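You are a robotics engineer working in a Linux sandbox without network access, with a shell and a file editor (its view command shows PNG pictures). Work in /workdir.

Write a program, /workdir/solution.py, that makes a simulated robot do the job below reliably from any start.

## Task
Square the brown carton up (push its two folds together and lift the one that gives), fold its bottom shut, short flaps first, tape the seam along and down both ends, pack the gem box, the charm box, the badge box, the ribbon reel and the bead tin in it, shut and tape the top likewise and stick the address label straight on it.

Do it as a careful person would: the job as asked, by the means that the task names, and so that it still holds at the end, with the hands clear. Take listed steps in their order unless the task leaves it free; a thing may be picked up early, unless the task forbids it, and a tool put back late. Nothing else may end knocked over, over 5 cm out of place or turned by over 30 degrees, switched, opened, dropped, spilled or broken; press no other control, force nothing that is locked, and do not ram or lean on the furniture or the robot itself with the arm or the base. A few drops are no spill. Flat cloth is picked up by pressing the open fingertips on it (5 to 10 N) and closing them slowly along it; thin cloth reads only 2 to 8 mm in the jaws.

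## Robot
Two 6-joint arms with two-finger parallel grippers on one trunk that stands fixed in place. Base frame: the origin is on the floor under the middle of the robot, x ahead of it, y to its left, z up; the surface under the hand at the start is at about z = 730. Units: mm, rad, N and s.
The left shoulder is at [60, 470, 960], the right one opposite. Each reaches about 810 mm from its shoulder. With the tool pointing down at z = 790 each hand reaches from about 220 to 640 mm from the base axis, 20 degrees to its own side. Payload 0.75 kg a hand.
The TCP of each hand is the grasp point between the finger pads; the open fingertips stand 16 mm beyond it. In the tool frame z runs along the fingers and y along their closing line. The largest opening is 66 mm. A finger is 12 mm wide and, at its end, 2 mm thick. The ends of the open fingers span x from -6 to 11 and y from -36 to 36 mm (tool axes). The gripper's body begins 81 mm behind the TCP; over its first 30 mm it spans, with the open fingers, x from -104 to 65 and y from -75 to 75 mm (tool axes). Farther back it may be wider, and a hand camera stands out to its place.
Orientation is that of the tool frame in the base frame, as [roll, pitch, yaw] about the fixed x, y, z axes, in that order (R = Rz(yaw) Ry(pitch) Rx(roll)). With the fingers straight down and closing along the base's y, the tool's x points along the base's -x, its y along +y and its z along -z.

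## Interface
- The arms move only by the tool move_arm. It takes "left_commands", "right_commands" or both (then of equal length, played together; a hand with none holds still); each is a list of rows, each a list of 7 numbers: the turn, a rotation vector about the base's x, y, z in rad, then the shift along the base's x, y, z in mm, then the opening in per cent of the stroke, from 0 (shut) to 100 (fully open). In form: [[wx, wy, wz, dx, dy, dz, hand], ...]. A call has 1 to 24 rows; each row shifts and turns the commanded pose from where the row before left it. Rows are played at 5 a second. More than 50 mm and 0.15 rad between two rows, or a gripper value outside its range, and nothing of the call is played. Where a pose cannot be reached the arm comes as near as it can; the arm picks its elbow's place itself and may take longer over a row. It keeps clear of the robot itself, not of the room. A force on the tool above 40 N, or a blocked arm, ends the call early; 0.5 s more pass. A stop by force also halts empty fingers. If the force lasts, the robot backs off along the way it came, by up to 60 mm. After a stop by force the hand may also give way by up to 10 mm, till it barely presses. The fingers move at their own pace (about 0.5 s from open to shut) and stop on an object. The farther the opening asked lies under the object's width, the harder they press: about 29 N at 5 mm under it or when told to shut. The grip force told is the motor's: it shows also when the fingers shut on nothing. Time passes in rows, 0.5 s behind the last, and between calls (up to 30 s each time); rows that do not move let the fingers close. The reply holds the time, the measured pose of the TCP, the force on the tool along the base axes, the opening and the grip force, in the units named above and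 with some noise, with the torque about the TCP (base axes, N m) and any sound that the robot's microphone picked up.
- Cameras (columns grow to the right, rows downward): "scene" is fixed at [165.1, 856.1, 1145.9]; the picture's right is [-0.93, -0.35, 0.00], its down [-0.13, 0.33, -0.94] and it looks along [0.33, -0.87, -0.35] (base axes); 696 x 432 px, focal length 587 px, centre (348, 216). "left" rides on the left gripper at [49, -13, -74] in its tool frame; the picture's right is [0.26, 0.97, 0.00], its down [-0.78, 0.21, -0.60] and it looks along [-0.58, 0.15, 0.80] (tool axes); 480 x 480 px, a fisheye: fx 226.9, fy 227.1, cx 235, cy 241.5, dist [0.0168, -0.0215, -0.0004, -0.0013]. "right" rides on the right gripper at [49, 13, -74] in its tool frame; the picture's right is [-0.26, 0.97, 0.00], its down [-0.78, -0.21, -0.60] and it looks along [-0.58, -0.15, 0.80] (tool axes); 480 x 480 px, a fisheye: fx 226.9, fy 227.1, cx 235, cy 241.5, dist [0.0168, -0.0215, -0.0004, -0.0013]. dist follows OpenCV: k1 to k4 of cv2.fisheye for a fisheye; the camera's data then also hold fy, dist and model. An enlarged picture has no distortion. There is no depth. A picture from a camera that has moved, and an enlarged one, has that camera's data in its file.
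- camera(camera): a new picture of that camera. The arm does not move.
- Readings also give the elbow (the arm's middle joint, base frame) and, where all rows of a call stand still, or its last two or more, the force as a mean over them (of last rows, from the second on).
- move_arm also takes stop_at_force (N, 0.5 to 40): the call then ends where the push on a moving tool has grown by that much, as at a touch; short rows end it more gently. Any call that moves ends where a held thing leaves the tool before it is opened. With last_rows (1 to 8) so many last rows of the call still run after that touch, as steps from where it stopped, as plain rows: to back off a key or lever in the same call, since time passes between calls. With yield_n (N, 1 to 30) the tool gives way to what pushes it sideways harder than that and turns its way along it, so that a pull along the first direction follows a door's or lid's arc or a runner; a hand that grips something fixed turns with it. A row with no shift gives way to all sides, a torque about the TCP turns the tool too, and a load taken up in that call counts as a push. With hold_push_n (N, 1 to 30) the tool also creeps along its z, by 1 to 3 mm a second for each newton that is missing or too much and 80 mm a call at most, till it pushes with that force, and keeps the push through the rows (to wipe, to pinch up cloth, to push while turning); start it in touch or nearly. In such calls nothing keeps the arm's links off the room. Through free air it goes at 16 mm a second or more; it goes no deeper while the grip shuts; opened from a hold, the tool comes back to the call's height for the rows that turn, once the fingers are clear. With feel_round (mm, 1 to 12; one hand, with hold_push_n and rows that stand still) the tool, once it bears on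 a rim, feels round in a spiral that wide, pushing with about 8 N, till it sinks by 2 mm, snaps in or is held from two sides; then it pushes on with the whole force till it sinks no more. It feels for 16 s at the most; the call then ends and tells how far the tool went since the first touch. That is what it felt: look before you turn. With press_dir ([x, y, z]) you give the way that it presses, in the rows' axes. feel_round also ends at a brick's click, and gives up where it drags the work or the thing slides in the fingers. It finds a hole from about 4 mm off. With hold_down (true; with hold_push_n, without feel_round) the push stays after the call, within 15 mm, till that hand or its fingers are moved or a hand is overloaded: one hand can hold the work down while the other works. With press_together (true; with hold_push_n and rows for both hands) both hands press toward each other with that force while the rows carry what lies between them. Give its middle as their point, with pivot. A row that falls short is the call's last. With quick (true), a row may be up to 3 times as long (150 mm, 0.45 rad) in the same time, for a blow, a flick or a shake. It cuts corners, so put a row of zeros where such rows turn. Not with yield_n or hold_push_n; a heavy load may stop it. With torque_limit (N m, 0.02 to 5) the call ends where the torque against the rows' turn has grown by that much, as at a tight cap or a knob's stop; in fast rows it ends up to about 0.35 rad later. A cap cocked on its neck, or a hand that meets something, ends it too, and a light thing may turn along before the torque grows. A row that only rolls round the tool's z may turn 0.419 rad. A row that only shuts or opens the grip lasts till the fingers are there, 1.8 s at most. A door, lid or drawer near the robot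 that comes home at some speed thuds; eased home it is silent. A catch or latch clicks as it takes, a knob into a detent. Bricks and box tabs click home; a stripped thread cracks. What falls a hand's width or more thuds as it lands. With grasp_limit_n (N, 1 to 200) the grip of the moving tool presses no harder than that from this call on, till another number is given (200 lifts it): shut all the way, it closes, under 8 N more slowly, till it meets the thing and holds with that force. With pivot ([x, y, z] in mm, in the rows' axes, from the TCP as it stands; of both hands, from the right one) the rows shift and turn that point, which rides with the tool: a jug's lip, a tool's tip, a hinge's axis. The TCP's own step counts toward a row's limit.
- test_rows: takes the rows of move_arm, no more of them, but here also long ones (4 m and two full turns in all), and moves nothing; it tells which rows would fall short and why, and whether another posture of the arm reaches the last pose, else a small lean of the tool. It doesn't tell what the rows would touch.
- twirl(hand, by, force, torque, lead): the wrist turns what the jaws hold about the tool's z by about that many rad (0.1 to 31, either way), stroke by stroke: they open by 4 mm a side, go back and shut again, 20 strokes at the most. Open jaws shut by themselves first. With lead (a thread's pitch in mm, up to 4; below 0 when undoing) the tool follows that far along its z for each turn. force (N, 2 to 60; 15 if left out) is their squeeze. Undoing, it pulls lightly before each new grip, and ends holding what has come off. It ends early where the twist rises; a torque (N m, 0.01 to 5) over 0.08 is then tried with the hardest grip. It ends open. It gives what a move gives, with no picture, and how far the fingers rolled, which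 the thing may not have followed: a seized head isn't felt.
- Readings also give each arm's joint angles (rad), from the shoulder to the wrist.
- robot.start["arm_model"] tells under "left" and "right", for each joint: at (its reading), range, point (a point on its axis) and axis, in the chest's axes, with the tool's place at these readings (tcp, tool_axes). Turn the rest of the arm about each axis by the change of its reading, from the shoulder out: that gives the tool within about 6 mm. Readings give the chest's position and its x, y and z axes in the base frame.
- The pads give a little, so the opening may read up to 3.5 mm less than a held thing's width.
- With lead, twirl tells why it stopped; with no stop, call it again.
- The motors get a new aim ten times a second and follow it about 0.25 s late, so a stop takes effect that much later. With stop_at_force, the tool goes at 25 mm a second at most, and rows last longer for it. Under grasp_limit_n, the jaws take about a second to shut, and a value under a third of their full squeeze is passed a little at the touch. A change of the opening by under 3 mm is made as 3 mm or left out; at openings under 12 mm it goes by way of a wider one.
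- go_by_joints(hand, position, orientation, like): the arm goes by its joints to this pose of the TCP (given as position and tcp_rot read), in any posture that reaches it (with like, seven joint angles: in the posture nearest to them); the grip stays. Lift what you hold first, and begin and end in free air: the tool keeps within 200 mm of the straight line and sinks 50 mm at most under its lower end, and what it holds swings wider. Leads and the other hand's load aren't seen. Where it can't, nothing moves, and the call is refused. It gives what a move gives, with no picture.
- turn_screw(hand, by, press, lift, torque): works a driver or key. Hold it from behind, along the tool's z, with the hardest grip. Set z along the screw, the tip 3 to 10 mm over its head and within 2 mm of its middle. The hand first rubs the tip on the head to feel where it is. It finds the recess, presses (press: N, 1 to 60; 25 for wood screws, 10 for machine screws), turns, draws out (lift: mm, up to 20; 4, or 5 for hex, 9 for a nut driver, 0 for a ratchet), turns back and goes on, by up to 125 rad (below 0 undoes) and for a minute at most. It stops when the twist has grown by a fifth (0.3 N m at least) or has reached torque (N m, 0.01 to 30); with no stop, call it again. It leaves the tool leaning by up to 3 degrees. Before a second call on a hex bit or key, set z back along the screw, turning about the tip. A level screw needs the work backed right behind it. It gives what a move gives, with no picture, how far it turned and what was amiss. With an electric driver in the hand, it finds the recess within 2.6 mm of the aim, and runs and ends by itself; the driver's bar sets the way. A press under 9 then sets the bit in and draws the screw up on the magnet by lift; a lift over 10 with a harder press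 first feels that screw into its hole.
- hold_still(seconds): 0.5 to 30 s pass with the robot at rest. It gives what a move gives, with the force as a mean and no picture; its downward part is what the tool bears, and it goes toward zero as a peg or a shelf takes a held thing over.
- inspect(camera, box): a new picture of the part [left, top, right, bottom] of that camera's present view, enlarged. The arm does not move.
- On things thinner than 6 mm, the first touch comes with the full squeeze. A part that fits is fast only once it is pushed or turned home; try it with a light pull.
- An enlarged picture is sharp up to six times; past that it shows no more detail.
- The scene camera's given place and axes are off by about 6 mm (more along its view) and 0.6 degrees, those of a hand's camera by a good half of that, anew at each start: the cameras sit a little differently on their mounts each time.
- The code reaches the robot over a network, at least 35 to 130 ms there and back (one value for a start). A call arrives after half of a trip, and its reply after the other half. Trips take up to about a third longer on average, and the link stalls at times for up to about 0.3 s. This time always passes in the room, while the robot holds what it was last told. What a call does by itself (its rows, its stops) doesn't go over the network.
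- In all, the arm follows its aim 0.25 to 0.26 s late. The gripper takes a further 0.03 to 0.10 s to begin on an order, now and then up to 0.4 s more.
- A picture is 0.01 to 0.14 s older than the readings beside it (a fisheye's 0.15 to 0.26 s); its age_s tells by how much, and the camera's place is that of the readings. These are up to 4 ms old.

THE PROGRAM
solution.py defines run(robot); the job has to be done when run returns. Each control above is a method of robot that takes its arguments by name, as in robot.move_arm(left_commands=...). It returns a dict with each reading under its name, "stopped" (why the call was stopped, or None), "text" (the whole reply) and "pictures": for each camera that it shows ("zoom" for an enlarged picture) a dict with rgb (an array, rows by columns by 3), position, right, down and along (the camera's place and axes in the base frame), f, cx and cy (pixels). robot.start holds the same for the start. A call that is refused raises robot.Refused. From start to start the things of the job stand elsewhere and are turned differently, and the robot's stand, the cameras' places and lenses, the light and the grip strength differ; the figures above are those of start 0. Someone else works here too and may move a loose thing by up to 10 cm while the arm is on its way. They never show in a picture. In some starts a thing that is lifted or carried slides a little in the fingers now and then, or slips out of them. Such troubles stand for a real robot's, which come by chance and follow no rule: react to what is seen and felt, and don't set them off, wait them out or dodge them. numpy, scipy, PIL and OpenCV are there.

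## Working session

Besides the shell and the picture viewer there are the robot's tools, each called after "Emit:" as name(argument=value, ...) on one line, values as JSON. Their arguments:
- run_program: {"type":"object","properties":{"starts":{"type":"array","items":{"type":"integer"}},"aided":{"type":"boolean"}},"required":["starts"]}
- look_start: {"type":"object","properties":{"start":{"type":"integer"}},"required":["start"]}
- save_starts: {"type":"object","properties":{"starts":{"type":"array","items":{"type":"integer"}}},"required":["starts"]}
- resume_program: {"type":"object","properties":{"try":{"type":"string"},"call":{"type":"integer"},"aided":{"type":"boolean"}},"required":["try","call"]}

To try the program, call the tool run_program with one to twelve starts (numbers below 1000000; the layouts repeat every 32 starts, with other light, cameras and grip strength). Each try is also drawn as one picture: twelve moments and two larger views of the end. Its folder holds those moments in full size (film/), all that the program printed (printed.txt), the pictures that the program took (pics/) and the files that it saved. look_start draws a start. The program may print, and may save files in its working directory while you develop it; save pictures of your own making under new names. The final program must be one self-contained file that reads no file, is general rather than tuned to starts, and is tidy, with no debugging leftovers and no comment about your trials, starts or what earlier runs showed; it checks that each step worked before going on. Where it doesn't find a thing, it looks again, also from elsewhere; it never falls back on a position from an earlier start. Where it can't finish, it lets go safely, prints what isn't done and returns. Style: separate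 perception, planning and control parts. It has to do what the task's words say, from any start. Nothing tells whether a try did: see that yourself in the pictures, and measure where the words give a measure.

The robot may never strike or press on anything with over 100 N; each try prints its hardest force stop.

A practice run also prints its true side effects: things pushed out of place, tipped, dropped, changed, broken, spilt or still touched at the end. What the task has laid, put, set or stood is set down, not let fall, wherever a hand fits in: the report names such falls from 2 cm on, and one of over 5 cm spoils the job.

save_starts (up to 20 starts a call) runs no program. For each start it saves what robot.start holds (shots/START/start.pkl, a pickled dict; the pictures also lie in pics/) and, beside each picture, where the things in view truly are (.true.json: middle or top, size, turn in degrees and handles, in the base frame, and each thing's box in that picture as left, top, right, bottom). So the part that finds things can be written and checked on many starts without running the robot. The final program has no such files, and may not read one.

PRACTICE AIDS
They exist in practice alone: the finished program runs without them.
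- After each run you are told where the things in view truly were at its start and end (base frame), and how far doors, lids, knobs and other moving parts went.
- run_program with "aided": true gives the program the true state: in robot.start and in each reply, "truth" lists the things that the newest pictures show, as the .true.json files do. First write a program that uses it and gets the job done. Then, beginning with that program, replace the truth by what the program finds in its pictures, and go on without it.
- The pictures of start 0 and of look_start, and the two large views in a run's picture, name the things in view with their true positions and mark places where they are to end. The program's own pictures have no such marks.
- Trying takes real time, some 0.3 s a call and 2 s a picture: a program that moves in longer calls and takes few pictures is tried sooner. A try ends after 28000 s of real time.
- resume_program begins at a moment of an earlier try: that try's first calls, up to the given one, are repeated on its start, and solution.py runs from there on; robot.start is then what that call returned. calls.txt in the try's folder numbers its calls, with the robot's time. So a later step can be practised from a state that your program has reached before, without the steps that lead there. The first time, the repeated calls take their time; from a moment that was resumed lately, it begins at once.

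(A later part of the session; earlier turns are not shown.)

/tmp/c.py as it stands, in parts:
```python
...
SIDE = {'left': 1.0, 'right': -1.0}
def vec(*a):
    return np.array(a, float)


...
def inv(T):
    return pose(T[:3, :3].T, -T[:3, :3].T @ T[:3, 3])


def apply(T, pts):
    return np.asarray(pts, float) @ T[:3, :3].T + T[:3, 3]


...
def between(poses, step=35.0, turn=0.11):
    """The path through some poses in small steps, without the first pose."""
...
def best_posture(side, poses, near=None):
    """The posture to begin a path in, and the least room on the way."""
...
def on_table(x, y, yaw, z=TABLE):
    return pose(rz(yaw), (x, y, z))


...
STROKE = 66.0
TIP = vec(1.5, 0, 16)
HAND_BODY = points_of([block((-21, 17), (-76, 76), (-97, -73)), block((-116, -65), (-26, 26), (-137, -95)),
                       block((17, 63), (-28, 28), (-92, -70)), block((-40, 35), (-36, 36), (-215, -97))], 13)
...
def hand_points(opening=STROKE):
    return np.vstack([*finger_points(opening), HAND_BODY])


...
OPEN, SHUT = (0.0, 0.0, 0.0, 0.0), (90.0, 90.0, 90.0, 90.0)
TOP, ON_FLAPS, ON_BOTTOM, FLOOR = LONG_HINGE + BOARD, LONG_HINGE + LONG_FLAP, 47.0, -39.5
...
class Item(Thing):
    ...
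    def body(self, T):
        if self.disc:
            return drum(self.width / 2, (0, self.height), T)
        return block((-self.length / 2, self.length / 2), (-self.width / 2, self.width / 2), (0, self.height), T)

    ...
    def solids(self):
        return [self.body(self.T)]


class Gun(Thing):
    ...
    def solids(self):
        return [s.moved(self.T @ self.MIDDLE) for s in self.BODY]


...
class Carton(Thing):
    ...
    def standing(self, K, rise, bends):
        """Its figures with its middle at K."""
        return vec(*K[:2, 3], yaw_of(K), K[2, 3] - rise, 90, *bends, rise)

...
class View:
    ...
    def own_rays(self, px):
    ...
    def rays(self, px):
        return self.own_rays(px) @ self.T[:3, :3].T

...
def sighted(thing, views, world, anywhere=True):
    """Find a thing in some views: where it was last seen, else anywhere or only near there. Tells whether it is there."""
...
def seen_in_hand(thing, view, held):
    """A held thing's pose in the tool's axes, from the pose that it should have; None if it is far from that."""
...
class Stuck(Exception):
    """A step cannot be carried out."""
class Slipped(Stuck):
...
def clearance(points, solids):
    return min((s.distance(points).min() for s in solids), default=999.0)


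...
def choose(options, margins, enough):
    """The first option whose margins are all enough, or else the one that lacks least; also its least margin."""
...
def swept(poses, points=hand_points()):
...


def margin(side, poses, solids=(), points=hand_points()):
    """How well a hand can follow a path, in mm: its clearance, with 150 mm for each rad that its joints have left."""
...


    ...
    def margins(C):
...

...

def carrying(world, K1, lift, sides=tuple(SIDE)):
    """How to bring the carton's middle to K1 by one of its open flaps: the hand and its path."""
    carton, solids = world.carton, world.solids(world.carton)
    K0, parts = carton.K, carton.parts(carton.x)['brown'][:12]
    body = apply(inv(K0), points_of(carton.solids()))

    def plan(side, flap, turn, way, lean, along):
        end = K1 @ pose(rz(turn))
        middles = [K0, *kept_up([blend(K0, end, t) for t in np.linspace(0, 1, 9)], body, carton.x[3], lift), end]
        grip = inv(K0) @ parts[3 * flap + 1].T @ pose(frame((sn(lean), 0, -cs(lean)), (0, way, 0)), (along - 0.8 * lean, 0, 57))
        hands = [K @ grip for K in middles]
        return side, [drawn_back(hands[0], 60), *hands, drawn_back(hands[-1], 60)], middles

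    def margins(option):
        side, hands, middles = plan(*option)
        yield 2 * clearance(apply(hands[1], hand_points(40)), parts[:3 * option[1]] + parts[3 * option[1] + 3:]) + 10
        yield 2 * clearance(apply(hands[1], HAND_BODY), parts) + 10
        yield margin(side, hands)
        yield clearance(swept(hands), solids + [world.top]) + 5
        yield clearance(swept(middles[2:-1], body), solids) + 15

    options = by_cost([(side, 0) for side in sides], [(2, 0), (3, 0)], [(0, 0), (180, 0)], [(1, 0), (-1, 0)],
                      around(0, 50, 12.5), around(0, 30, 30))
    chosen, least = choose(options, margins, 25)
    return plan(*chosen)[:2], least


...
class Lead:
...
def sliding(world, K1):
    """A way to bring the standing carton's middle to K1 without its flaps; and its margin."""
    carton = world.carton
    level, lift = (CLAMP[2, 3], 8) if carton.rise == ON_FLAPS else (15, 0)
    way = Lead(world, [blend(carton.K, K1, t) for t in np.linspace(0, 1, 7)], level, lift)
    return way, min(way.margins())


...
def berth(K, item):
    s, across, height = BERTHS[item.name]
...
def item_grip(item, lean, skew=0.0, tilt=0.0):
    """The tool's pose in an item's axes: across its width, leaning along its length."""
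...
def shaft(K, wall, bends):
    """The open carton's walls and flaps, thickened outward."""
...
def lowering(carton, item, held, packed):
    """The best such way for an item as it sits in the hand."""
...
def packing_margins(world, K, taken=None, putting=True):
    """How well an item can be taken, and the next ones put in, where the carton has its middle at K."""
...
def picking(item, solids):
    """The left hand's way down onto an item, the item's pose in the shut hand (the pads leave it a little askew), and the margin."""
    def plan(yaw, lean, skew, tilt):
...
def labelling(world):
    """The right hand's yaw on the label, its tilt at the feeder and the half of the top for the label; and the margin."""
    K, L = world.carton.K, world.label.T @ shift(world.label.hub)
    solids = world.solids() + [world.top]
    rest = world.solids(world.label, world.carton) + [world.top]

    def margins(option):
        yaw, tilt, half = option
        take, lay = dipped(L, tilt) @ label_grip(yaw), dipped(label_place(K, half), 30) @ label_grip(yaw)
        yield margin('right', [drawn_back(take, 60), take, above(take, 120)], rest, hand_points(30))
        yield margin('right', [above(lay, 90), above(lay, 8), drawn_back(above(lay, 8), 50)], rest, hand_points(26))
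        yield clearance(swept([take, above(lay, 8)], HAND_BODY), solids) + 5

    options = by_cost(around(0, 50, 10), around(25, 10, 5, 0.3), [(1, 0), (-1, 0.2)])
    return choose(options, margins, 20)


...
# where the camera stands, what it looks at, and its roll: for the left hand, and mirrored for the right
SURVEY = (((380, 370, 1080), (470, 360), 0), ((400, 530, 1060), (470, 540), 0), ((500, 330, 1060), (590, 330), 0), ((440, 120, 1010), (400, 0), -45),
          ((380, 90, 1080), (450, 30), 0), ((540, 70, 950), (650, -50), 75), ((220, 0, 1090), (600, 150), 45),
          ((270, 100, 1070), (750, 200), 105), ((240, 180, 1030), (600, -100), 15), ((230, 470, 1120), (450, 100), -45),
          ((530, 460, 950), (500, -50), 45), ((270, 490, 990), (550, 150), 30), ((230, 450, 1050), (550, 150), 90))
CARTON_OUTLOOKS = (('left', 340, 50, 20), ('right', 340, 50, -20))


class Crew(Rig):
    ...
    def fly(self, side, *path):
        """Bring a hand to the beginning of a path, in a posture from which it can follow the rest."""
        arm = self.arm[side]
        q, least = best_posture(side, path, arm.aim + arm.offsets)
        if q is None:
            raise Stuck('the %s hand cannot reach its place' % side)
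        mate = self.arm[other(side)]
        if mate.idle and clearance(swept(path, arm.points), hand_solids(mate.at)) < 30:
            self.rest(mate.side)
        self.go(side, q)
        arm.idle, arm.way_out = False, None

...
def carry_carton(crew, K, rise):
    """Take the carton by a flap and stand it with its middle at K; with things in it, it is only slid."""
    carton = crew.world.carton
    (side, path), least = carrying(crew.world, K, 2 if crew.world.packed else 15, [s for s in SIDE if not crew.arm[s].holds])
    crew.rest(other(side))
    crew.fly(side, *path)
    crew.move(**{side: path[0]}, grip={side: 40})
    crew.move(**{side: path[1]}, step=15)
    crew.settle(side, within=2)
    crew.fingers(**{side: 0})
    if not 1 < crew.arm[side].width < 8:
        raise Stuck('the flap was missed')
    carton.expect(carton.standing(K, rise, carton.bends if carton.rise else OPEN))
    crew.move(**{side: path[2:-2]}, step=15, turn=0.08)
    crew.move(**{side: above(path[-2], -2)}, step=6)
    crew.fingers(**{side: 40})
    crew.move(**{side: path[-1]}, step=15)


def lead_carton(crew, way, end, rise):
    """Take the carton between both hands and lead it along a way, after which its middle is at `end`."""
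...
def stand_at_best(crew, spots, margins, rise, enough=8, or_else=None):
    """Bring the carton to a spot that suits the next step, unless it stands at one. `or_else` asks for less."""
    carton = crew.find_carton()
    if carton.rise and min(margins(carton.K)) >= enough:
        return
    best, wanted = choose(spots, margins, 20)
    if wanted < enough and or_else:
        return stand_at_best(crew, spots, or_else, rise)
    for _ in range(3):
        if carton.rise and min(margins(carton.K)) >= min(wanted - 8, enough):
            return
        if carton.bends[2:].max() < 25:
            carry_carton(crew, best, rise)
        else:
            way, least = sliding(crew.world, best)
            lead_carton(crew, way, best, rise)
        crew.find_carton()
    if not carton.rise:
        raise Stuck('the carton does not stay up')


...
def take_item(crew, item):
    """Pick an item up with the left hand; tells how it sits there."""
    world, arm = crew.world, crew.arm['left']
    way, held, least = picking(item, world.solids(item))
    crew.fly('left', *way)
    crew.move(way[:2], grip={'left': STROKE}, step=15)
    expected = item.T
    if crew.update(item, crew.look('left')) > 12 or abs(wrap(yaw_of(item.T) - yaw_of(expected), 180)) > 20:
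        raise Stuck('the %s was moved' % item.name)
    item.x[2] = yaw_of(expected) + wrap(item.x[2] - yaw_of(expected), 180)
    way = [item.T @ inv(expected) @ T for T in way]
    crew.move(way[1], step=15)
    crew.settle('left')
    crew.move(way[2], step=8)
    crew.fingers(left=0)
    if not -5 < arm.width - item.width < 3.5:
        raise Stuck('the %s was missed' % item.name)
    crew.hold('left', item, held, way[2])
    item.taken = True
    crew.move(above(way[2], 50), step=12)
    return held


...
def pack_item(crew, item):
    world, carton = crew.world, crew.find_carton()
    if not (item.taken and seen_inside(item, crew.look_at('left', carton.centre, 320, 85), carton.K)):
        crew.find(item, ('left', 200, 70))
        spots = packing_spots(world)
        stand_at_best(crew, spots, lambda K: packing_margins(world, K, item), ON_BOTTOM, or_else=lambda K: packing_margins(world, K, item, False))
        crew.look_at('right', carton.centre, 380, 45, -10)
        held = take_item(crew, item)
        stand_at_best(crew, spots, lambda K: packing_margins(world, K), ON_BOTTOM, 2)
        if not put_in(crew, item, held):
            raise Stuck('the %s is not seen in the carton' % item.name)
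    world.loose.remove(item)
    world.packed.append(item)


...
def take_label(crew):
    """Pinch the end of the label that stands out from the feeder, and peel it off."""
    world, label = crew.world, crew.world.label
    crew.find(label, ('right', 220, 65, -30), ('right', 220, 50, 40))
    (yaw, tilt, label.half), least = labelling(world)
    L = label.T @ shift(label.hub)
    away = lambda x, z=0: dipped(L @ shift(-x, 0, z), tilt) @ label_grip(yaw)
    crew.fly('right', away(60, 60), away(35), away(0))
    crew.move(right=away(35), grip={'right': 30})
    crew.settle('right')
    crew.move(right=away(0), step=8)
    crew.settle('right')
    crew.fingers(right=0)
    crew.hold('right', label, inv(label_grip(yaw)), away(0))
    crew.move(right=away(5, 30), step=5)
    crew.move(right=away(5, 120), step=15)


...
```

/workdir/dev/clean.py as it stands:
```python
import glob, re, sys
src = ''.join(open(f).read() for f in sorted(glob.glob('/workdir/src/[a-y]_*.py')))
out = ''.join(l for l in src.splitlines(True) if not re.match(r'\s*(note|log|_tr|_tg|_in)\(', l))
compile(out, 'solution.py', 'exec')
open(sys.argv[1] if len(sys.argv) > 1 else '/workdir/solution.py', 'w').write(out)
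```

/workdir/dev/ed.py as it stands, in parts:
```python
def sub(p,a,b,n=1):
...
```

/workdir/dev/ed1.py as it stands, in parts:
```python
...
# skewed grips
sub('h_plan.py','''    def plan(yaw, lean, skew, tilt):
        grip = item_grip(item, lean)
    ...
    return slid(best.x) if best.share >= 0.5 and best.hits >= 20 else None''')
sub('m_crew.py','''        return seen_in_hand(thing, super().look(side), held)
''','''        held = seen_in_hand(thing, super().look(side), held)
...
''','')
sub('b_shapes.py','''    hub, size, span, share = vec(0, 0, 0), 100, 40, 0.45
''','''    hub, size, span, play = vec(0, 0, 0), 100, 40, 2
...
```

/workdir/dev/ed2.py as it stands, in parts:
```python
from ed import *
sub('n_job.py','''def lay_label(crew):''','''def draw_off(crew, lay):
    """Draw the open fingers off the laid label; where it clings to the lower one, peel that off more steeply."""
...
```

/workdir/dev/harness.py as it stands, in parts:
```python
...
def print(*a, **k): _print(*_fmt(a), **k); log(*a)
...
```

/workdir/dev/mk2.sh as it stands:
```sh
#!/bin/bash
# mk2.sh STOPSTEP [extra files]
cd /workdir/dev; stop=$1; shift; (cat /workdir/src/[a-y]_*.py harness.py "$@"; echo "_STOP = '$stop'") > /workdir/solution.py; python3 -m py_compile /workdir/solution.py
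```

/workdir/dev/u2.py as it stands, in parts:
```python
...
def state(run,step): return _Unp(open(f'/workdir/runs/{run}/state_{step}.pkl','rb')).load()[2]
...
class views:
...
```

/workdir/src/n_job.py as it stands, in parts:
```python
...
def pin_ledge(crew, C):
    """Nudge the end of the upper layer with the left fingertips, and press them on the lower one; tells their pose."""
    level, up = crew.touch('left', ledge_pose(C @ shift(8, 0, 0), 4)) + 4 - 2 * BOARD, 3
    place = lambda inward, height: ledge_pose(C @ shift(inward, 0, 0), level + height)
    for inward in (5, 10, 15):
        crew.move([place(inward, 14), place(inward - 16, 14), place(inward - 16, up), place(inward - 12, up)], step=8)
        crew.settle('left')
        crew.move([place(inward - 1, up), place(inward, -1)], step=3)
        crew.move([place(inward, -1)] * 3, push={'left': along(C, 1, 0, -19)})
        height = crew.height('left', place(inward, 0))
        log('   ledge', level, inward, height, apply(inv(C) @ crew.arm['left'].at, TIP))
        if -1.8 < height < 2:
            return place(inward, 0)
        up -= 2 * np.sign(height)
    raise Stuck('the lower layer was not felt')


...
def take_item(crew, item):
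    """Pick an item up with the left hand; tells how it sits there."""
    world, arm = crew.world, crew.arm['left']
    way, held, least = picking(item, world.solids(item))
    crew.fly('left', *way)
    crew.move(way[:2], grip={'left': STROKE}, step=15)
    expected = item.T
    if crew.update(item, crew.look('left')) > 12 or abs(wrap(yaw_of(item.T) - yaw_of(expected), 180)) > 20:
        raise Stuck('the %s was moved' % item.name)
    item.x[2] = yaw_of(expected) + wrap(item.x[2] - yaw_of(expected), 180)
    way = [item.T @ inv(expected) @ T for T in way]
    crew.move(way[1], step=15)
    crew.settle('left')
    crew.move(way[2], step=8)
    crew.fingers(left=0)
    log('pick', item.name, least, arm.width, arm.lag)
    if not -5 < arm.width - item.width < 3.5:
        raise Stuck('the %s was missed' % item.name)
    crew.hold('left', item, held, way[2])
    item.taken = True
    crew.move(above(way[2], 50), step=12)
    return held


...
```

```bash
cd /workdir; sed -n 30,204p src/a_kin.py; cat src/c_cam.py; sed -n 1,94p src/e_see.py; sed -n 205,240p src/e_see.py
```

```text
def sn(deg):
    return math.sin(math.radians(deg))


def cs(deg):
    return math.cos(math.radians(deg))


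def rx(deg):
    return np.array([[1, 0, 0], [0, cs(deg), -sn(deg)], [0, sn(deg), cs(deg)]])


def ry(deg):
    return np.array([[cs(deg), 0, sn(deg)], [0, 1, 0], [-sn(deg), 0, cs(deg)]])


def rz(deg):
    return np.array([[cs(deg), -sn(deg), 0], [sn(deg), cs(deg), 0], [0, 0, 1]])


def rotvec(R):
    return Rotation.from_matrix(R).as_rotvec()


def pose(R=None, p=(0, 0, 0)):
    T = np.eye(4)
    if R is not None:
        T[:3, :3] = R
    T[:3, 3] = p
    return T


def shift(x, y=None, z=None):
    return pose(None, x if y is None else (x, y, z))


def inv(T):
    return pose(T[:3, :3].T, -T[:3, :3].T @ T[:3, 3])


def apply(T, pts):
    return np.asarray(pts, float) @ T[:3, :3].T + T[:3, 3]


def frame(z, y):
    """Tool axes with the fingers along z and the closing line as near y as may be."""
    z = unit(z)
    x = unit(np.cross(y, z))
    return np.column_stack([x, np.cross(z, x), z])


def tip_at(R, point, part=(1.5, 0, 16)):
    """The tool pose with the axes R that has a part of the tool at a point."""
    return pose(R, np.asarray(point, float) - R @ np.asarray(part, float))


def blend(A, B, s):
    R = Rotation.from_rotvec(s * rotvec(B[:3, :3] @ A[:3, :3].T)).as_matrix() @ A[:3, :3]
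    return pose(R, A[:3, 3] + s * (B[:3, 3] - A[:3, 3]))


def gap(A, B):
    """Distance in mm and angle in rad between two poses."""
    return np.linalg.norm(A[:3, 3] - B[:3, 3]), np.linalg.norm(rotvec(A[:3, :3] @ B[:3, :3].T))


def wrap(deg, period=360.0):
    return (deg + period / 2) % period - period / 2


def heading(v):
    return math.degrees(math.atan2(v[1], v[0]))


def gauss_newton(residuals, x, h):
    r = residuals(x)
    J = np.column_stack([(residuals(x + h * e) - r) / h for e in np.eye(len(x))])
    return x - np.linalg.lstsq(J, r, rcond=None)[0]


# ---------------------------------------------------------------- arm model
UPPER, FORE, HAND_LEN, BEND = 305.9, 300.0, 200.0, 0.1974
LOW = vec(-3.05, -1.81, 0.035, -3.05, -1.83, -3.05)
HIGH = vec(3.05, 1.22, 3.10, 3.05, 2.19, 3.05)


def shoulder(side):
    return vec(60.0, 470.0 * SIDE[side], 960.0)


def chain(side, q):
    """Tool pose, and the points and axes of the six joints."""
    s = -SIDE[side]
    d = math.degrees
    R1 = rz(d(s * q[0]))
    R2 = R1 @ ry(d(q[1]))
    R3 = R2 @ ry(d(q[2]))
    R4 = R3 @ rz(d(s * q[3]))
    R5 = R4 @ ry(d(q[4]))
    R6 = R5 @ rz(d(s * q[5]))
    top = shoulder(side)
    elbow = top + R2 @ vec(math.sin(BEND), 0, math.cos(BEND)) * UPPER
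    wrist = elbow + R3[:, 2] * FORE
    points = np.array([top, top, elbow, wrist, wrist, wrist])
    axes = np.array([s * UP, R1[:, 1], R1[:, 1], s * R3[:, 2], R4[:, 1], s * R5[:, 2]])
    return pose(R6, wrist + R6[:, 2] * HAND_LEN), points, axes


def postures(side, T):
    """The two sets of joint angles (elbow up, wrist either way) that give a tool pose."""
    s = -SIDE[side]
    w = T[:3, 3] - T[:3, 2] * HAND_LEN - shoulder(side)
    reach = np.linalg.norm(w)
    if not 120 < reach < UPPER + FORE - 0.5:
        return []
    inner = math.acos((UPPER ** 2 + reach ** 2 - FORE ** 2) / (2 * UPPER * reach))
    knee = math.pi - math.acos((UPPER ** 2 + FORE ** 2 - reach ** 2) / (2 * UPPER * FORE))
    turn = math.atan2(w[1], w[0])
    q1 = math.atan2(math.hypot(w[0], w[1]), w[2]) - inner - BEND
    q2 = knee + BEND
    M = (rz(math.degrees(turn)) @ ry(math.degrees(q1 + q2))).T @ T[:3, :3]
    options = []
    for sign in (1, -1):
        a = math.atan2(sign * M[1, 2], sign * M[0, 2])
        c = math.atan2(sign * M[2, 1], -sign * M[2, 0])
        options.append(vec(s * turn, q1, q2, s * a, sign * math.acos(np.clip(M[2, 2], -1, 1)), s * c))
    return options


def joints_for(side, T, near):
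    """The posture for a tool pose that lies nearest to `near`; None out of reach."""
    options = [near + np.angle(np.exp(1j * (q - near))) for q in postures(side, T)]
    return min(options, key=lambda q: np.abs(q - near).sum()) if options else None


def between(poses, step=35.0, turn=0.11):
    """The path through some poses in small steps, without the first pose."""
    out = []
    for A, B in zip(poses, poses[1:]):
        d, a = gap(A, B)
        n = max(1, math.ceil(max(d / step, a / turn)))
        out += [blend(A, B, (i + 1) / n) for i in range(n)]
    return out


def room(q):
    """How far in rad a posture is from the joints' ends and a straight wrist; 150 mm of spare reach count as a rad."""
    spare = 604 - (UPPER + FORE) * math.cos((q[2] - BEND) / 2)
    return min((q - LOW).min(), (HIGH - q).min(), spare / 150, abs(q[4]) - 0.1)


def follow(side, poses, q):
    """Postures along a path from the posture q on, and the least room on the way."""
    out, least = [], room(q)
    for T in poses:
        nxt = joints_for(side, T, q)
        if nxt is None:
            return None, -9.0
        least = min(least, room(nxt), 1.0 - np.abs(nxt - q).max())
        q = nxt
        out.append(q)
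    return out, least


def best_posture(side, poses, near=None):
    """The posture to begin a path in, and the least room on the way."""
    way = between(poses, 60.0, 0.2)
    found = [(follow(side, way, q)[1], q) for q in postures(side, poses[0])]
    if not found:
        return None, -9.0
    away = (lambda q: 0.0) if near is None else (lambda q: 0.01 * np.abs(q - near).sum())
    least, q = max(found, key=lambda f: min(f[0], 0.2) - away(f[1]))
    return q, least


# ---------------------------------------------------------------- perception: pictures
# hue and saturation beside the grey table, leeway of the hue, and the most saturation as a multiple
COLOURS = {'brown': (32, 0.28, 7, 1.8), 'orange': (30, 0.54, 8, 9), 'red': (3, 0.65, 6, 9), 'yellow': (55, 0.5, 6, 9),
           'purple': (-85, 0.3, 18, 9), 'pink': (-17, 0.15, 15, 3.8), 'teal': (176, 0.3, 18, 9)}


class View:
    """A picture with its camera: projects points and casts rays. Edges before or behind its `screens` are not to be seen."""
    screens = ()

    def __init__(self, pic, T=None):
        self.pic = pic
        self.rgb = np.ascontiguousarray(pic['rgb'])
        self.h, self.w = self.rgb.shape[:2]
        self.f = vec(pic['f'], pic.get('fy', pic['f']))
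        self.c = vec(pic['cx'], pic['cy'])
        self.dist = np.asarray(pic['dist'], float) if pic.get('model') == 'fisheye' else None
        if T is None:
            u, _, vt = np.linalg.svd(np.column_stack([pic['right'], pic['down'], pic['along']]))
            T = pose(u @ vt, pic['position'])
        self.T, self.tinted = T, (None, None)

    def moved(self, T):
        return View(self.pic, T)

    @property
    def eye(self):
        return self.T[:3, 3]

    def _bent(self, t):
        k, t2 = self.dist, t * t
        return t * (1 + t2 * (k[0] + t2 * (k[1] + t2 * (k[2] + t2 * k[3]))))

    def pixel_of(self, p):
        """Pixels of points given in the camera's own axes."""
        if self.dist is None:
            return p[..., :2] / np.maximum(p[..., 2:], 1e-3) * self.f + self.c - 0.5
        r = np.maximum(np.hypot(p[..., 0], p[..., 1]), 1e-9)
        t = np.minimum(np.arctan2(r, p[..., 2]), 1.45)
        return p[..., :2] * (self._bent(t) / r)[..., None] * self.f + self.c - 0.5

    def project(self, pts):
        return self.pixel_of((np.asarray(pts, float) - self.eye) @ self.T[:3, :3])

    def own_rays(self, px):
        m = (np.asarray(px, float) + 0.5 - self.c) / self.f
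        if self.dist is None:
            d = np.concatenate([m, np.ones_like(m[..., :1])], -1)
            return d / np.linalg.norm(d, axis=-1, keepdims=True)
        r = np.maximum(np.linalg.norm(m, axis=-1), 1e-9)
        grid = np.linspace(0, 1.45, 300)
        t = np.interp(r, self._bent(grid), grid)
        return np.concatenate([m * (np.sin(t) / r)[..., None], np.cos(t)[..., None]], -1)

    def rays(self, px):
        return self.own_rays(px) @ self.T[:3, :3].T

    def on_plane(self, px, point, normal=UP):
        d = self.rays(px)
        point = vec(0, 0, point) if np.isscalar(point) else point
        return self.eye + d * (((point - self.eye) @ normal) / (d @ normal))[..., None]

    def flattened(self, T, xs, ys):
        """The picture as it falls on the x-y plane of the pose T, and the pixel that each place comes from."""
        X, Y = np.meshgrid(xs, ys, indexing='ij')
        px = self.project(apply(T, np.dstack([X, Y, np.zeros_like(X)]))).astype(np.float32)
        return cv2.remap(self.rgb, px, None, cv2.INTER_CUBIC), px

    def free(self):
        """1 where the picture shows the room, 0 at its rim and on the camera's own hand."""
        mask = np.zeros((self.h, self.w), np.uint8)
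        cv2.circle(mask, tuple(np.round(self.c).astype(int).tolist()), 226, 1, -1)
        mask[390:] = 0
        own = self.moved(self.on_tool)
        for finger in finger_points(self.opening):
            px = np.vstack([own.project(finger), own.project(finger[-4:]) + (0, 200)])
            cv2.fillConvexPoly(mask, cv2.convexHull(px.astype(np.int32)), 0)
        return cv2.erode(mask, np.ones((13, 13))).astype(np.float32)

    @property
    def colours(self):
        """Brightness, and the colour as a complex number: its angle is the hue, its size the saturation."""
        r, g, b = cv2.split(cv2.GaussianBlur(self.rgb.astype(np.float32), (0, 0), 0.6) / self.white.astype(np.float32))
        total = r + g + b + 30
        return (r + g + b) / 3, (2 * r - g - b + 1.732j * (g - b)).astype(np.complex64) / total

    def tint(self, name):
        """How much each pixel has of a colour, from 0 to 1."""
        if name != self.tinted[0]:
            bright, colour = self.colours
            if name == 'white':
                plain = cv2.morphologyEx(bright, cv2.MORPH_CLOSE, np.ones((5, 5)))
                tint = plain / np.percentile(plain[self.free > 0], 97) * np.clip(1.2 - 3 * np.abs(colour), 0, 1)
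            else:
                hue, saturation, leeway, most = COLOURS[name]
                c = colour * np.exp(-1j * math.radians(hue)) / saturation
                astray = np.abs(c.imag) - 0.1 - sn(leeway) * c.real
                tint = np.clip(c.real, 0, 3) * np.clip(1 - 5 * astray, 0, 1) * np.clip(4 * (most - c.real), 0, 1)
                if name == 'orange':
                    tint = np.clip(2.5 * tint - 1.5, 0, 1)
            self.tinted = name, tint.astype(np.float32)
        return self.tinted[1]


def sample(image, px):
    px = np.asarray(px, np.float32)
    flat = px.reshape(-1, 2)
    padded = np.vstack([flat, np.zeros((-len(flat) % 1024 or 1024, 2), np.float32)]).reshape(-1, 1024, 2)
    values = cv2.remap(image, padded, None, cv2.INTER_LINEAR).reshape(padded.shape[0] * 1024, -1)[:len(flat)]
    return values.reshape(px.shape[:-1] + image.shape[2:])


def find_edges(image, px, normals, reach):
    """How far along its normal from each pixel the image falls most steeply, and by how much it falls."""
    t = np.arange(-math.ceil(reach) - 2, math.ceil(reach) + 2.1, 0.5)
    profile = sample(image, px[:, None] + t[:, None] * normals[:, None])
    fall = ndimage.convolve1d(profile, vec(-1, -2, -2, 0, 2, 2, 1) / 5, axis=1)[:, 3:-3]
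    t = t[3:-3]
    k = np.clip((fall * (1 - 0.3 * (t / t[-1]) ** 2)).argmax(1), 1, len(t) - 2)
    a, b, c = (fall[np.arange(len(k)), k + d] for d in (-1, 0, 1))
    peak = (b >= a - 0.02 * np.abs(b)) & (b >= c - 0.02 * np.abs(b))
    return t[k] + 0.25 * np.clip((a - c) / np.minimum(a - 2 * b + c, -1e-9), -2, 2), b * peak


# ---------------------------------------------------------------- perception: finding things by their outlines
def table_white(views):
    """The colour of the grey table in one camera, as a gain for each channel."""
    seen = []
    for v in views:
        flat, px = v.flattened(shift(0, 0, TABLE), np.arange(360, 620, 8.0), np.arange(-400, 420, 8.0))
        seen.append(flat[sample(v.free, px) > 0.5].astype(float))
    rgb = np.vstack(seen)
    rgb = rgb[(rgb.min(1) > 60) & (rgb.max(1) < 240)]
    rgb /= rgb.mean(1, keepdims=True)
    white = np.ones(3)
    for leeway in (0.2, 0.12, 0.07, 0.04):
        white = np.median(rgb[np.abs(rgb - white).max(1) < leeway], 0)
    return white


def mosaic(views, image, z, xs, ys):
    """What the views show of a level plane, each place mostly from the cameras right above it."""
    X, Y = np.meshgrid(xs, ys, indexing='ij')
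    pts = np.dstack([X, Y, np.full_like(X, z)])
    total, weight = np.zeros(X.shape), np.full(X.shape, 1e-9)
    for v in views:
        px = v.project(pts)
        w = sample(v.free, px) * ((v.eye[2] - z) / np.linalg.norm(pts - v.eye, axis=2)) ** 8
        total += w * sample(image(v), px)
        weight += w
    return total / weight


def table_edge(views):
    """The x at which the grey top begins."""
    xs = np.arange(205, 460, 2.0)
    grey = lambda bright, colour: ((np.abs(colour) < 0.1) & (bright > 60)).astype(np.float32)
    share = mosaic(views, lambda v: grey(*v.colours), TABLE, xs, np.arange(-400, 420, 6.0)).mean(1)
    return xs[ndimage.gaussian_filter1d(share, 2, order=1).argmax()]


def board_solid(marks):
    """The leaning instruction board, from the marks that were seen on it."""
    marks = marks[(marks[:, 0] > 560) & (marks[:, 0] < 950) & (np.abs(marks[:, 2] - TABLE - 160) < 75)]
    if len(marks) < 30:
        return block((0, 300), (-500, 500), (-50, 400), pose(ry(30), (600, 0, TABLE)))
    foot = np.median(marks[:, 0] - math.tan(math.radians(30)) * (marks[:, 2] - TABLE))
    y0, y1 = np.percentile(marks[:, 1], (3, 97))
    return block((-3, 300), (y0 - 60, y1 + 60), (-50, 400), pose(ry(30), (foot, 0, TABLE)))


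def outline(view, solids, step):
    """Where a body stands out from what is behind it: for each such point of an edge its solid's number,
    its place in that solid's axes, and the outward normal in the picture."""
    edges = [s.edges(step) for s in solids]
    k = np.repeat(np.arange(len(solids)), [len(p) for p, _ in edges])
    own = np.vstack([p for p, _ in edges])
    pts = np.vstack([apply(s.T, p) for s, (p, _) in zip(solids, edges)])
    rays = pts - view.eye
    aside = np.cross(rays, np.vstack([d @ s.T[:3, :3].T for s, (_, d) in zip(solids, edges)]))
    aside *= (np.linalg.norm(rays, axis=1) / view.f[0] / (np.linalg.norm(aside, axis=1) + 1e-9))[:, None]
    tests = rays + vec(-0.3, 0.3, -3, 3)[:, None, None] * aside
    hit = np.isfinite(np.min([s.entry(view.eye, tests) for s in solids], 0))
    out = np.where(hit[0], 1, -1)
    px = view.project(pts)
    keep = (hit[0] != hit[1]) & ~np.where(hit[0], hit[3], hit[2]) & (sample(view.free, px) > 0.5)
    for screen in view.screens:
        keep &= np.isinf(screen.entry(view.eye, rays))
    normals = view.project(pts + out[:, None] * aside) - px
    return k[keep], own[keep], (normals / (np.linalg.norm(normals, axis=1, keepdims=True) + 1e-9))[keep]


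def placed(solids, k, own):
    T = np.array([s.T for s in solids])[k]
    return np.einsum('nij,nj->ni', T[:, :3, :3], own) + T[:, :3, 3]


class Match:
    """A model laid on pictures: its figures, and the number and share of its outline points that lie on edges."""

    def __init__(self, x, hits, share):
        self.x, self.hits, self.share = x, hits, share


def fit(views, model, x, spread, step=8.0, reaches=(9, 5, 3, 2)):
    """Draw a model onto the edges in some views. model(x) gives solids for each colour; `spread` tells how far
    each figure may be off."""
    x0, spread = np.r_[x, 0.0], np.r_[spread, 0.7]
    x, hits, points = x0, 0, 0
    for reach in reaches:
        found, parts = [], model(x[:-1])
        for v in views:
            for colour, solids in parts.items():
                k, own, n = outline(v, solids, step)
                if len(k):
                    px = v.project(placed(solids, k, own))


def label_on_top(label, views, K):
    """The label's place and turn on the top of a carton; None if it is not there."""
    model = lambda x: label.parts_at(on_table(*x))
    match = locate(views, model, vec(*K[:2, 3], yaw_of(K), K[2, 3] + TOP), (10, 10, 10, 2), 70, np.arange(-20, 21, 10), 5)
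    L = inv(K) @ on_table(*match.x)
    return (*L[:2, 3], yaw_of(L)) if match.share >= 0.4 and match.hits >= 20 else None


def tape_shown(views, K):
    """For each stretch of the seam and of both ends, how much redder it is than the card beside it; infinite for one
    that no view shows."""
    stretches = [((s, 0, TOP), UP) for s in np.linspace(-90, 90, 11)]
    stretches += [((end * (LONG + BOARD), 0, TOP - z), vec(end, 0, 0)) for end in (1, -1) for z in (18, 28)]
    across = np.outer([(7, 10, 13), (-7, -10, -13), (42, 48, 54), (-42, -48, -54)], (0, 1, 0))
    logs = [np.log(cv2.GaussianBlur(v.rgb.astype(np.float32), (0, 0), 0.7) + 5) for v in views]
    found = []
    for point, normal in stretches:
        pts, seen = apply(K, point + across), []
        for v, image in zip(views, logs):
            px, rays = v.project(pts), pts - v.eye
            hidden = any((s.entry(v.eye, rays) < 1).any() for s in v.screens)
            if not hidden and sample(v.free, px).min() > 0.5 and unit(rays[0]) @ K[:3, :3] @ normal < -0.12:
                red = np.median((sample(image, px) @ (1, -1, 0)).reshape(4, 3), 1)
                seen.append(red[:2].min() - red[2:].mean())
        found.append(max(seen, default=np.inf))
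    return np.array(found)


def seen_inside(item, view, K):
    """Whether enough of an item's colour shows in the open carton, thin lines left out."""
    grid = np.stack(np.meshgrid(np.arange(-120, 121.0), np.arange(-82, 83.0), [0.0], indexing='ij'), -1)[:, :, 0]
    px = view.project(apply(K, grid))
    coloured = sample(view.tint(item.colour), px) * sample(view.free, px) > 0.6
    return ndimage.binary_opening(coloured, np.ones((4, 4))).sum() > 500
```

```bash
cd /workdir/dev; cat > ed3.py <<'E'
from ed import *
sub('b_shapes.py','TIP = vec(1.5, 0, 16)\n','')
between('c_cam.py','    def on_plane','    def flattened','')
sub('n_job.py',"""    (side, path), least = carrying(crew.world, K, 2 if crew.world.packed else 15, [s for s in SIDE if not crew.arm[s].holds])
    log('carry', side, least)
""","""    side, path = carrying(crew.world, K, 2 if crew.world.packed else 15, [s for s in SIDE if not crew.arm[s].holds])
""")
sub('h_plan.py',"""    chosen, least = choose(options, margins, 25)
    return plan(*chosen)[:2], least""","""    log('carry', *choose(options, margins, 25))
    return plan(*choose(options, margins, 25)[0])[:2]""")
sub('h_plan.py',"    log('carry', *choose(options, margins, 25))\n","")
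sub('h_plan.py','def carrying(world, K1, lift, sides=tuple(SIDE)):','def carrying(world, K1, lift, sides):')
sub('n_job.py',"""            way, least = sliding(crew.world, best)
            note('slide', least)
            lead_carton(crew, way, best, rise)
""","""            note('slide')
            lead_carton(crew, sliding(crew.world, best), best, rise)
""")
sub('h_plan.py','without its flaps; and its margin."""','without its flaps."""')
sub('h_plan.py',"""    return way, min(way.margins())
""","""    if min(way.margins()) < -50:
        raise Stuck('the hands cannot slide the carton')
    return way
""")
sub('n_job.py',"    way, held, least = picking(item, world.solids(item))\n","    way, held, _ = picking(item, world.solids(item))\n")
sub('n_job.py',"log('pick', item.name, least, arm.width, arm.lag)","log('pick', item.name, _, arm.width, arm.lag)")
sub('n_job.py',"""    (yaw, tilt, label.half), least = labelling(world)
    note('label', yaw, tilt, label.half, least)""","""    yaw, tilt, label.half = labelling(world)
    note('label', yaw, tilt, label.half)""")
sub('h_plan.py','''the half of the top for the label; and the margin."""''','''the half of the top for the label."""''')
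sub('h_plan.py',"""[(1, 0), (-1, 0.2)])
    return choose(options, margins, 20)
""","""[(1, 0), (-1, 0.2)])
    return choose(options, margins, 20)[0]
""")
sub('m_crew.py',"        q, least = best_posture(side, path, arm.aim + arm.offsets)\n","        q = best_posture(side, path, arm.aim + arm.offsets)[0]\n")
sub('n_job.py',"apply(inv(C) @ crew.arm['left'].at, TIP))","apply(inv(C) @ crew.arm['left'].at, (1.5, 0, 16)))")
between('m_crew.py','SURVEY = ','CARTON_OUTLOOKS','''SURVEY = (((380, 370, 1080), (470, 360), 0), ((400, 530, 1060), (470, 540), 0), ((500, 330, 1060), (590, 330), 0),
          ((440, 120, 1010), (400, 0), -45), ((380, 90, 1080), (450, 30), 0), ((540, 70, 950), (650, -50), 75),
          ((220, 0, 1090), (600, 150), 45), ((270, 100, 1070), (750, 200), 105), ((240, 180, 1030), (600, -100), 15),
          ((230, 470, 1120), (450, 100), -45), ((530, 460, 950), (500, -50), 45), ((270, 490, 990), (550, 150), 30),
          ((230, 450, 1050), (550, 150), 90))
''')
sub('n_job.py',"""        stand_at_best(crew, spots, lambda K: packing_margins(world, K, item), ON_BOTTOM, or_else=lambda K: packing_margins(world, K, item, False))
""","""        stand_at_best(crew, spots, lambda K: packing_margins(world, K, item), ON_BOTTOM,
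                      or_else=lambda K: packing_margins(world, K, item, False))
""")
E
python3 ed3.py; python3 clean.py /tmp/c.py; python3 lint.py /tmp/c.py; grep -n "rays(" ../src/*.py | head; cat p1.py | head -40
```

```text
undefined []
unused method View rays
unused arg spread x
long lines [] 2446
../src/c_cam.py:47:    def own_rays(self, px):
../src/c_cam.py:57:    def rays(self, px):
../src/c_cam.py:58:        return self.own_rays(px) @ self.T[:3, :3].T
../src/d_cal.py:77:                rays.append(np.stack([views[i].own_rays(found[i][1][a]), views[j].own_rays(found[j][1][b])], 1))
exec(open("lay.py").read())
d=lambda T:'(%.0f,%.0f,%.0f)'%(*T[:2,3],yaw_of(T))
lo=lambda g:(lambda a:'%d@%d'%(a.min(),a.argmin()))(I(g))
for i in map(int,sys.argv[1:]):
    w=layout(i)
    if not w: print(i,'incomplete'); continue
    t0=time.time(); c=w.carton; o=[i,'E%d g%d'%(w.edge,w.gun.x[1])]
    C=squaring_spot(w)
    if C is not None: c.put(C)
    o+=['sq',d(c.T),'%.0f'%margin('left',[ledge_pose(c.T,0),*ledge_way_out(c.T)],w.solids(c),hand_points(0))]
    c.x[4]=87
    K,m=choose(shutting_spots(w,ON_FLAPS),lambda K:shutting_margins(w,K,ON_FLAPS,True),20); o+=['shut',d(K),lo(shutting_margins(w,K,ON_FLAPS,True))]
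    o+=['c%.0f'%carrying(w,K,15)[1]]; c.x=c.standing(shift(-3,-10,0)@K@pose(rz(-6)),ON_FLAPS,SHUT)
    o+=['s%.0f'%sliding(w,K)[1]]
    e,m=turning_over(w); K=e.middles[-1]@pose(rx(180)); o+=['flip',lo(e.margins())]
    c.x=c.standing(K,ON_BOTTOM,OPEN); c.x[3]=730; packed=[]
    for it in w.items:
        def stand(mg,enough=8,alt=None,sides=tuple(SIDE)):
            if min(mg(c.K))>=enough: return
            K,m=choose(packing_spots(w),mg,20)
            if m<enough and alt: o.append('ALT'); return stand(alt)
            if min(mg(c.K))<min(m-8,enough): o.extend(['>'+d(K),lo(mg(K)),'c%.0f'%carrying(w,K,15,sides)[1]]); c.x=c.standing(K,ON_BOTTOM,OPEN)
        stand(lambda K:packing_margins(w,K,it),8,lambda K:packing_margins(w,K,it,False))
        way,held,m=picking(it,w.solids(it)); it.in_hand=True; stand(lambda K:packing_margins(w,K),2,None,['right']); wy=lowering(c,it,held,packed); o+=['%.0f/%.0f'%(m,margin("left",wy,[ROBOT_BODY]))]; it.put(berth(c.K,it)); packed+=it.solids(); w.loose.remove(it)
    K,m=choose(shutting_spots(w,ON_BOTTOM),lambda K:shutting_margins(w,K,ON_BOTTOM,True),20); (s,h),m=carrying(w,K,2); c.x=c.standing(shift(-3,-10,0)@K@pose(rz(-3)),ON_BOTTOM,SHUT)
    print(*o,'top',d(K),lo(shutting_margins(w,K,ON_BOTTOM,True)),'c%.0f s%.0f'%(m,sliding(w,K)[1]),'lab %.0f'%labelling(w)[1],'%.0fs'%(time.time()-t0),flush=True)
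```

```bash
cd /workdir/dev; python3 - <<'E'
from ed import *
between('c_cam.py','    def rays(self','    def flattened','')
sub('c_cam.py','    def own_rays(self, px):\n','    def rays(self, px):\n        """The directions of pixels, in the camera\'s own axes."""\n')
sub('d_cal.py','own_rays','rays',0)
E
python3 clean.py /tmp/c.py; python3 lint.py /tmp/c.py; cat > g6.py <<'E'
from u2 import *
import re
# offline check of the changed perception and planning
r='095_start77'; V=views(r); w=V.c.world; gun=w.gun
for n in (216,226,297,381):
    gun.x=vec(544,-236,2,729); print(n,sighted(gun,[V[n]],w,False),gun.x,gun.match.share)
for d in ((30,0),(0,30),(-60,0),(0,-15),(-15,0)):
    gun.x=vec(544+d[0],-236+d[1],2,729); print(d,sighted(gun,[V[216]],w,False),gun.x,gun.match.share)
c=w.carton; c.x=vec(442,-49,149,731,88,90,90,90,90,47); c.doubts=(); t=time.time()
ns=[n for n in V if 750<n<=758]; print(ns,sighted(c,[V[n] for n in ns],w,False),c.x,c.match.share,time.time()-t)
for r,n,name,sk in (('095_start75',365,'badge box',8),('095_start71',344,'gem box',8),('095_start77',547,'badge box',-8),('095_start67',495,'charm box',24)):
    V=views(r); it=[i for i in V.c.world.items if i.name==name][0]; n=min(V,key=lambda k:abs(k-n))
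    h=seen_in_hand(it,V[n],inv(item_grip(it,23,np.clip(sk,-7,7),0))); print(r,it.match.x,it.match.share)
c=state('095_start76','turn'); w=c.world; carton=w.carton
carton.x=carton.standing(on_table(422,27,134,730+47),47,OPEN); packed=[]
for it in w.items:
    way,held,m=picking(it,w.solids(it))
    for sk in (-8,0,8):
        held=inv(item_grip(it,23,sk,0)); wy=lowering(carton,it,held,packed); print(it.name,sk,'%.1f %.1f'%(clearance(swept(wy[2:],hand_points(it.width+8)),shaft(carton.K,90,OPEN)),clearance(apply(wy[-1],hand_points(it.width+8)),packed)),apply(inv(carton.K)@wy[-1]@held,(0,0,0))-(0,0,FLOOR))
    packed.append(it.body(berth(carton.K,it)))
E
python3 g6.py
```

```text
undefined []
unused arg spread x
long lines [] 2444
216 True [ 542.46 -234.83    1.51  728.56] 0.4782608695652174
226 True [ 542.79 -234.46    1.59  728.08] 0.5
297 True [ 542.8  -234.44    1.66  728.01] 0.5319148936170213
381 True [ 542.85 -234.89    1.55  728.39] 0.6037735849056604
(30, 0) True [ 541.98 -235.3     1.53  729.17] 0.5217391304347826
(0, 30) True [ 542.66 -234.61    1.6   728.46] 0.5217391304347826
(-60, 0) False [ 484. -236.    2.  729.] 0.5217391304347826
(0, -15) True [ 542.08 -236.32    2.54  729.11] 0.5714285714285714
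(-15, 0) True [ 542.32 -234.96    1.55  728.79] 0.5434782608695652
[755, 758] True [472.27 -69.98 149.38 730.73  88.19  90.    90.    88.01  90.76  47.  ] 0.7946428571428571 0.6693849563598633
095_start75 [ 0.05  0.08 -0.32 -0.64  0.64  0.96] 0.971830985915493
095_start71 [-0.52  0.13  0.21  0.89  0.57  1.58] 0.7794117647058824
095_start77 [ 3.11  0.49 -0.71 -8.02 -0.71 -1.33] 1.0
095_start67 [ 4.56  0.54 -0.81 -6.95  1.34 -4.72] 1.0
gem box -8 6.1 999.0 [-23. -20.  16.]
gem box 0 6.1 999.0 [-23. -20.  16.]
gem box 8 8.3 999.0 [-23.   -16.    17.74]
badge box -8 6.3 1.3 [ 32.   -31.    18.37]
badge box 0 6.1 0.8 [ 32.   -31.    16.83]
badge box 8 6.3 1.6 [ 32.   -31.    20.83]
ribbon reel -8 7.6 12.1 [26.   43.   14.28]
ribbon reel 0 9.1 10.8 [26.  43.  18.9]
ribbon reel 8 6.5 6.4 [26.  43.  14.9]
bead tin -8 10.7 12.9 [ -5. -42.  30.]
bead tin 0 11.2 12.9 [ -5. -42.  30.]
bead tin 8 10.7 12.9 [ -5. -42.  30.]
charm box -8 6.3 17.9 [ 2. 29. 31.]
charm box 0 9.2 17.9 [ 2. 29. 31.]
charm box 8 6.3 17.9 [ 2. 29. 31.]
```

```bash
cd /workdir/dev; ./mk2.sh label
```

```text
(no output)
```

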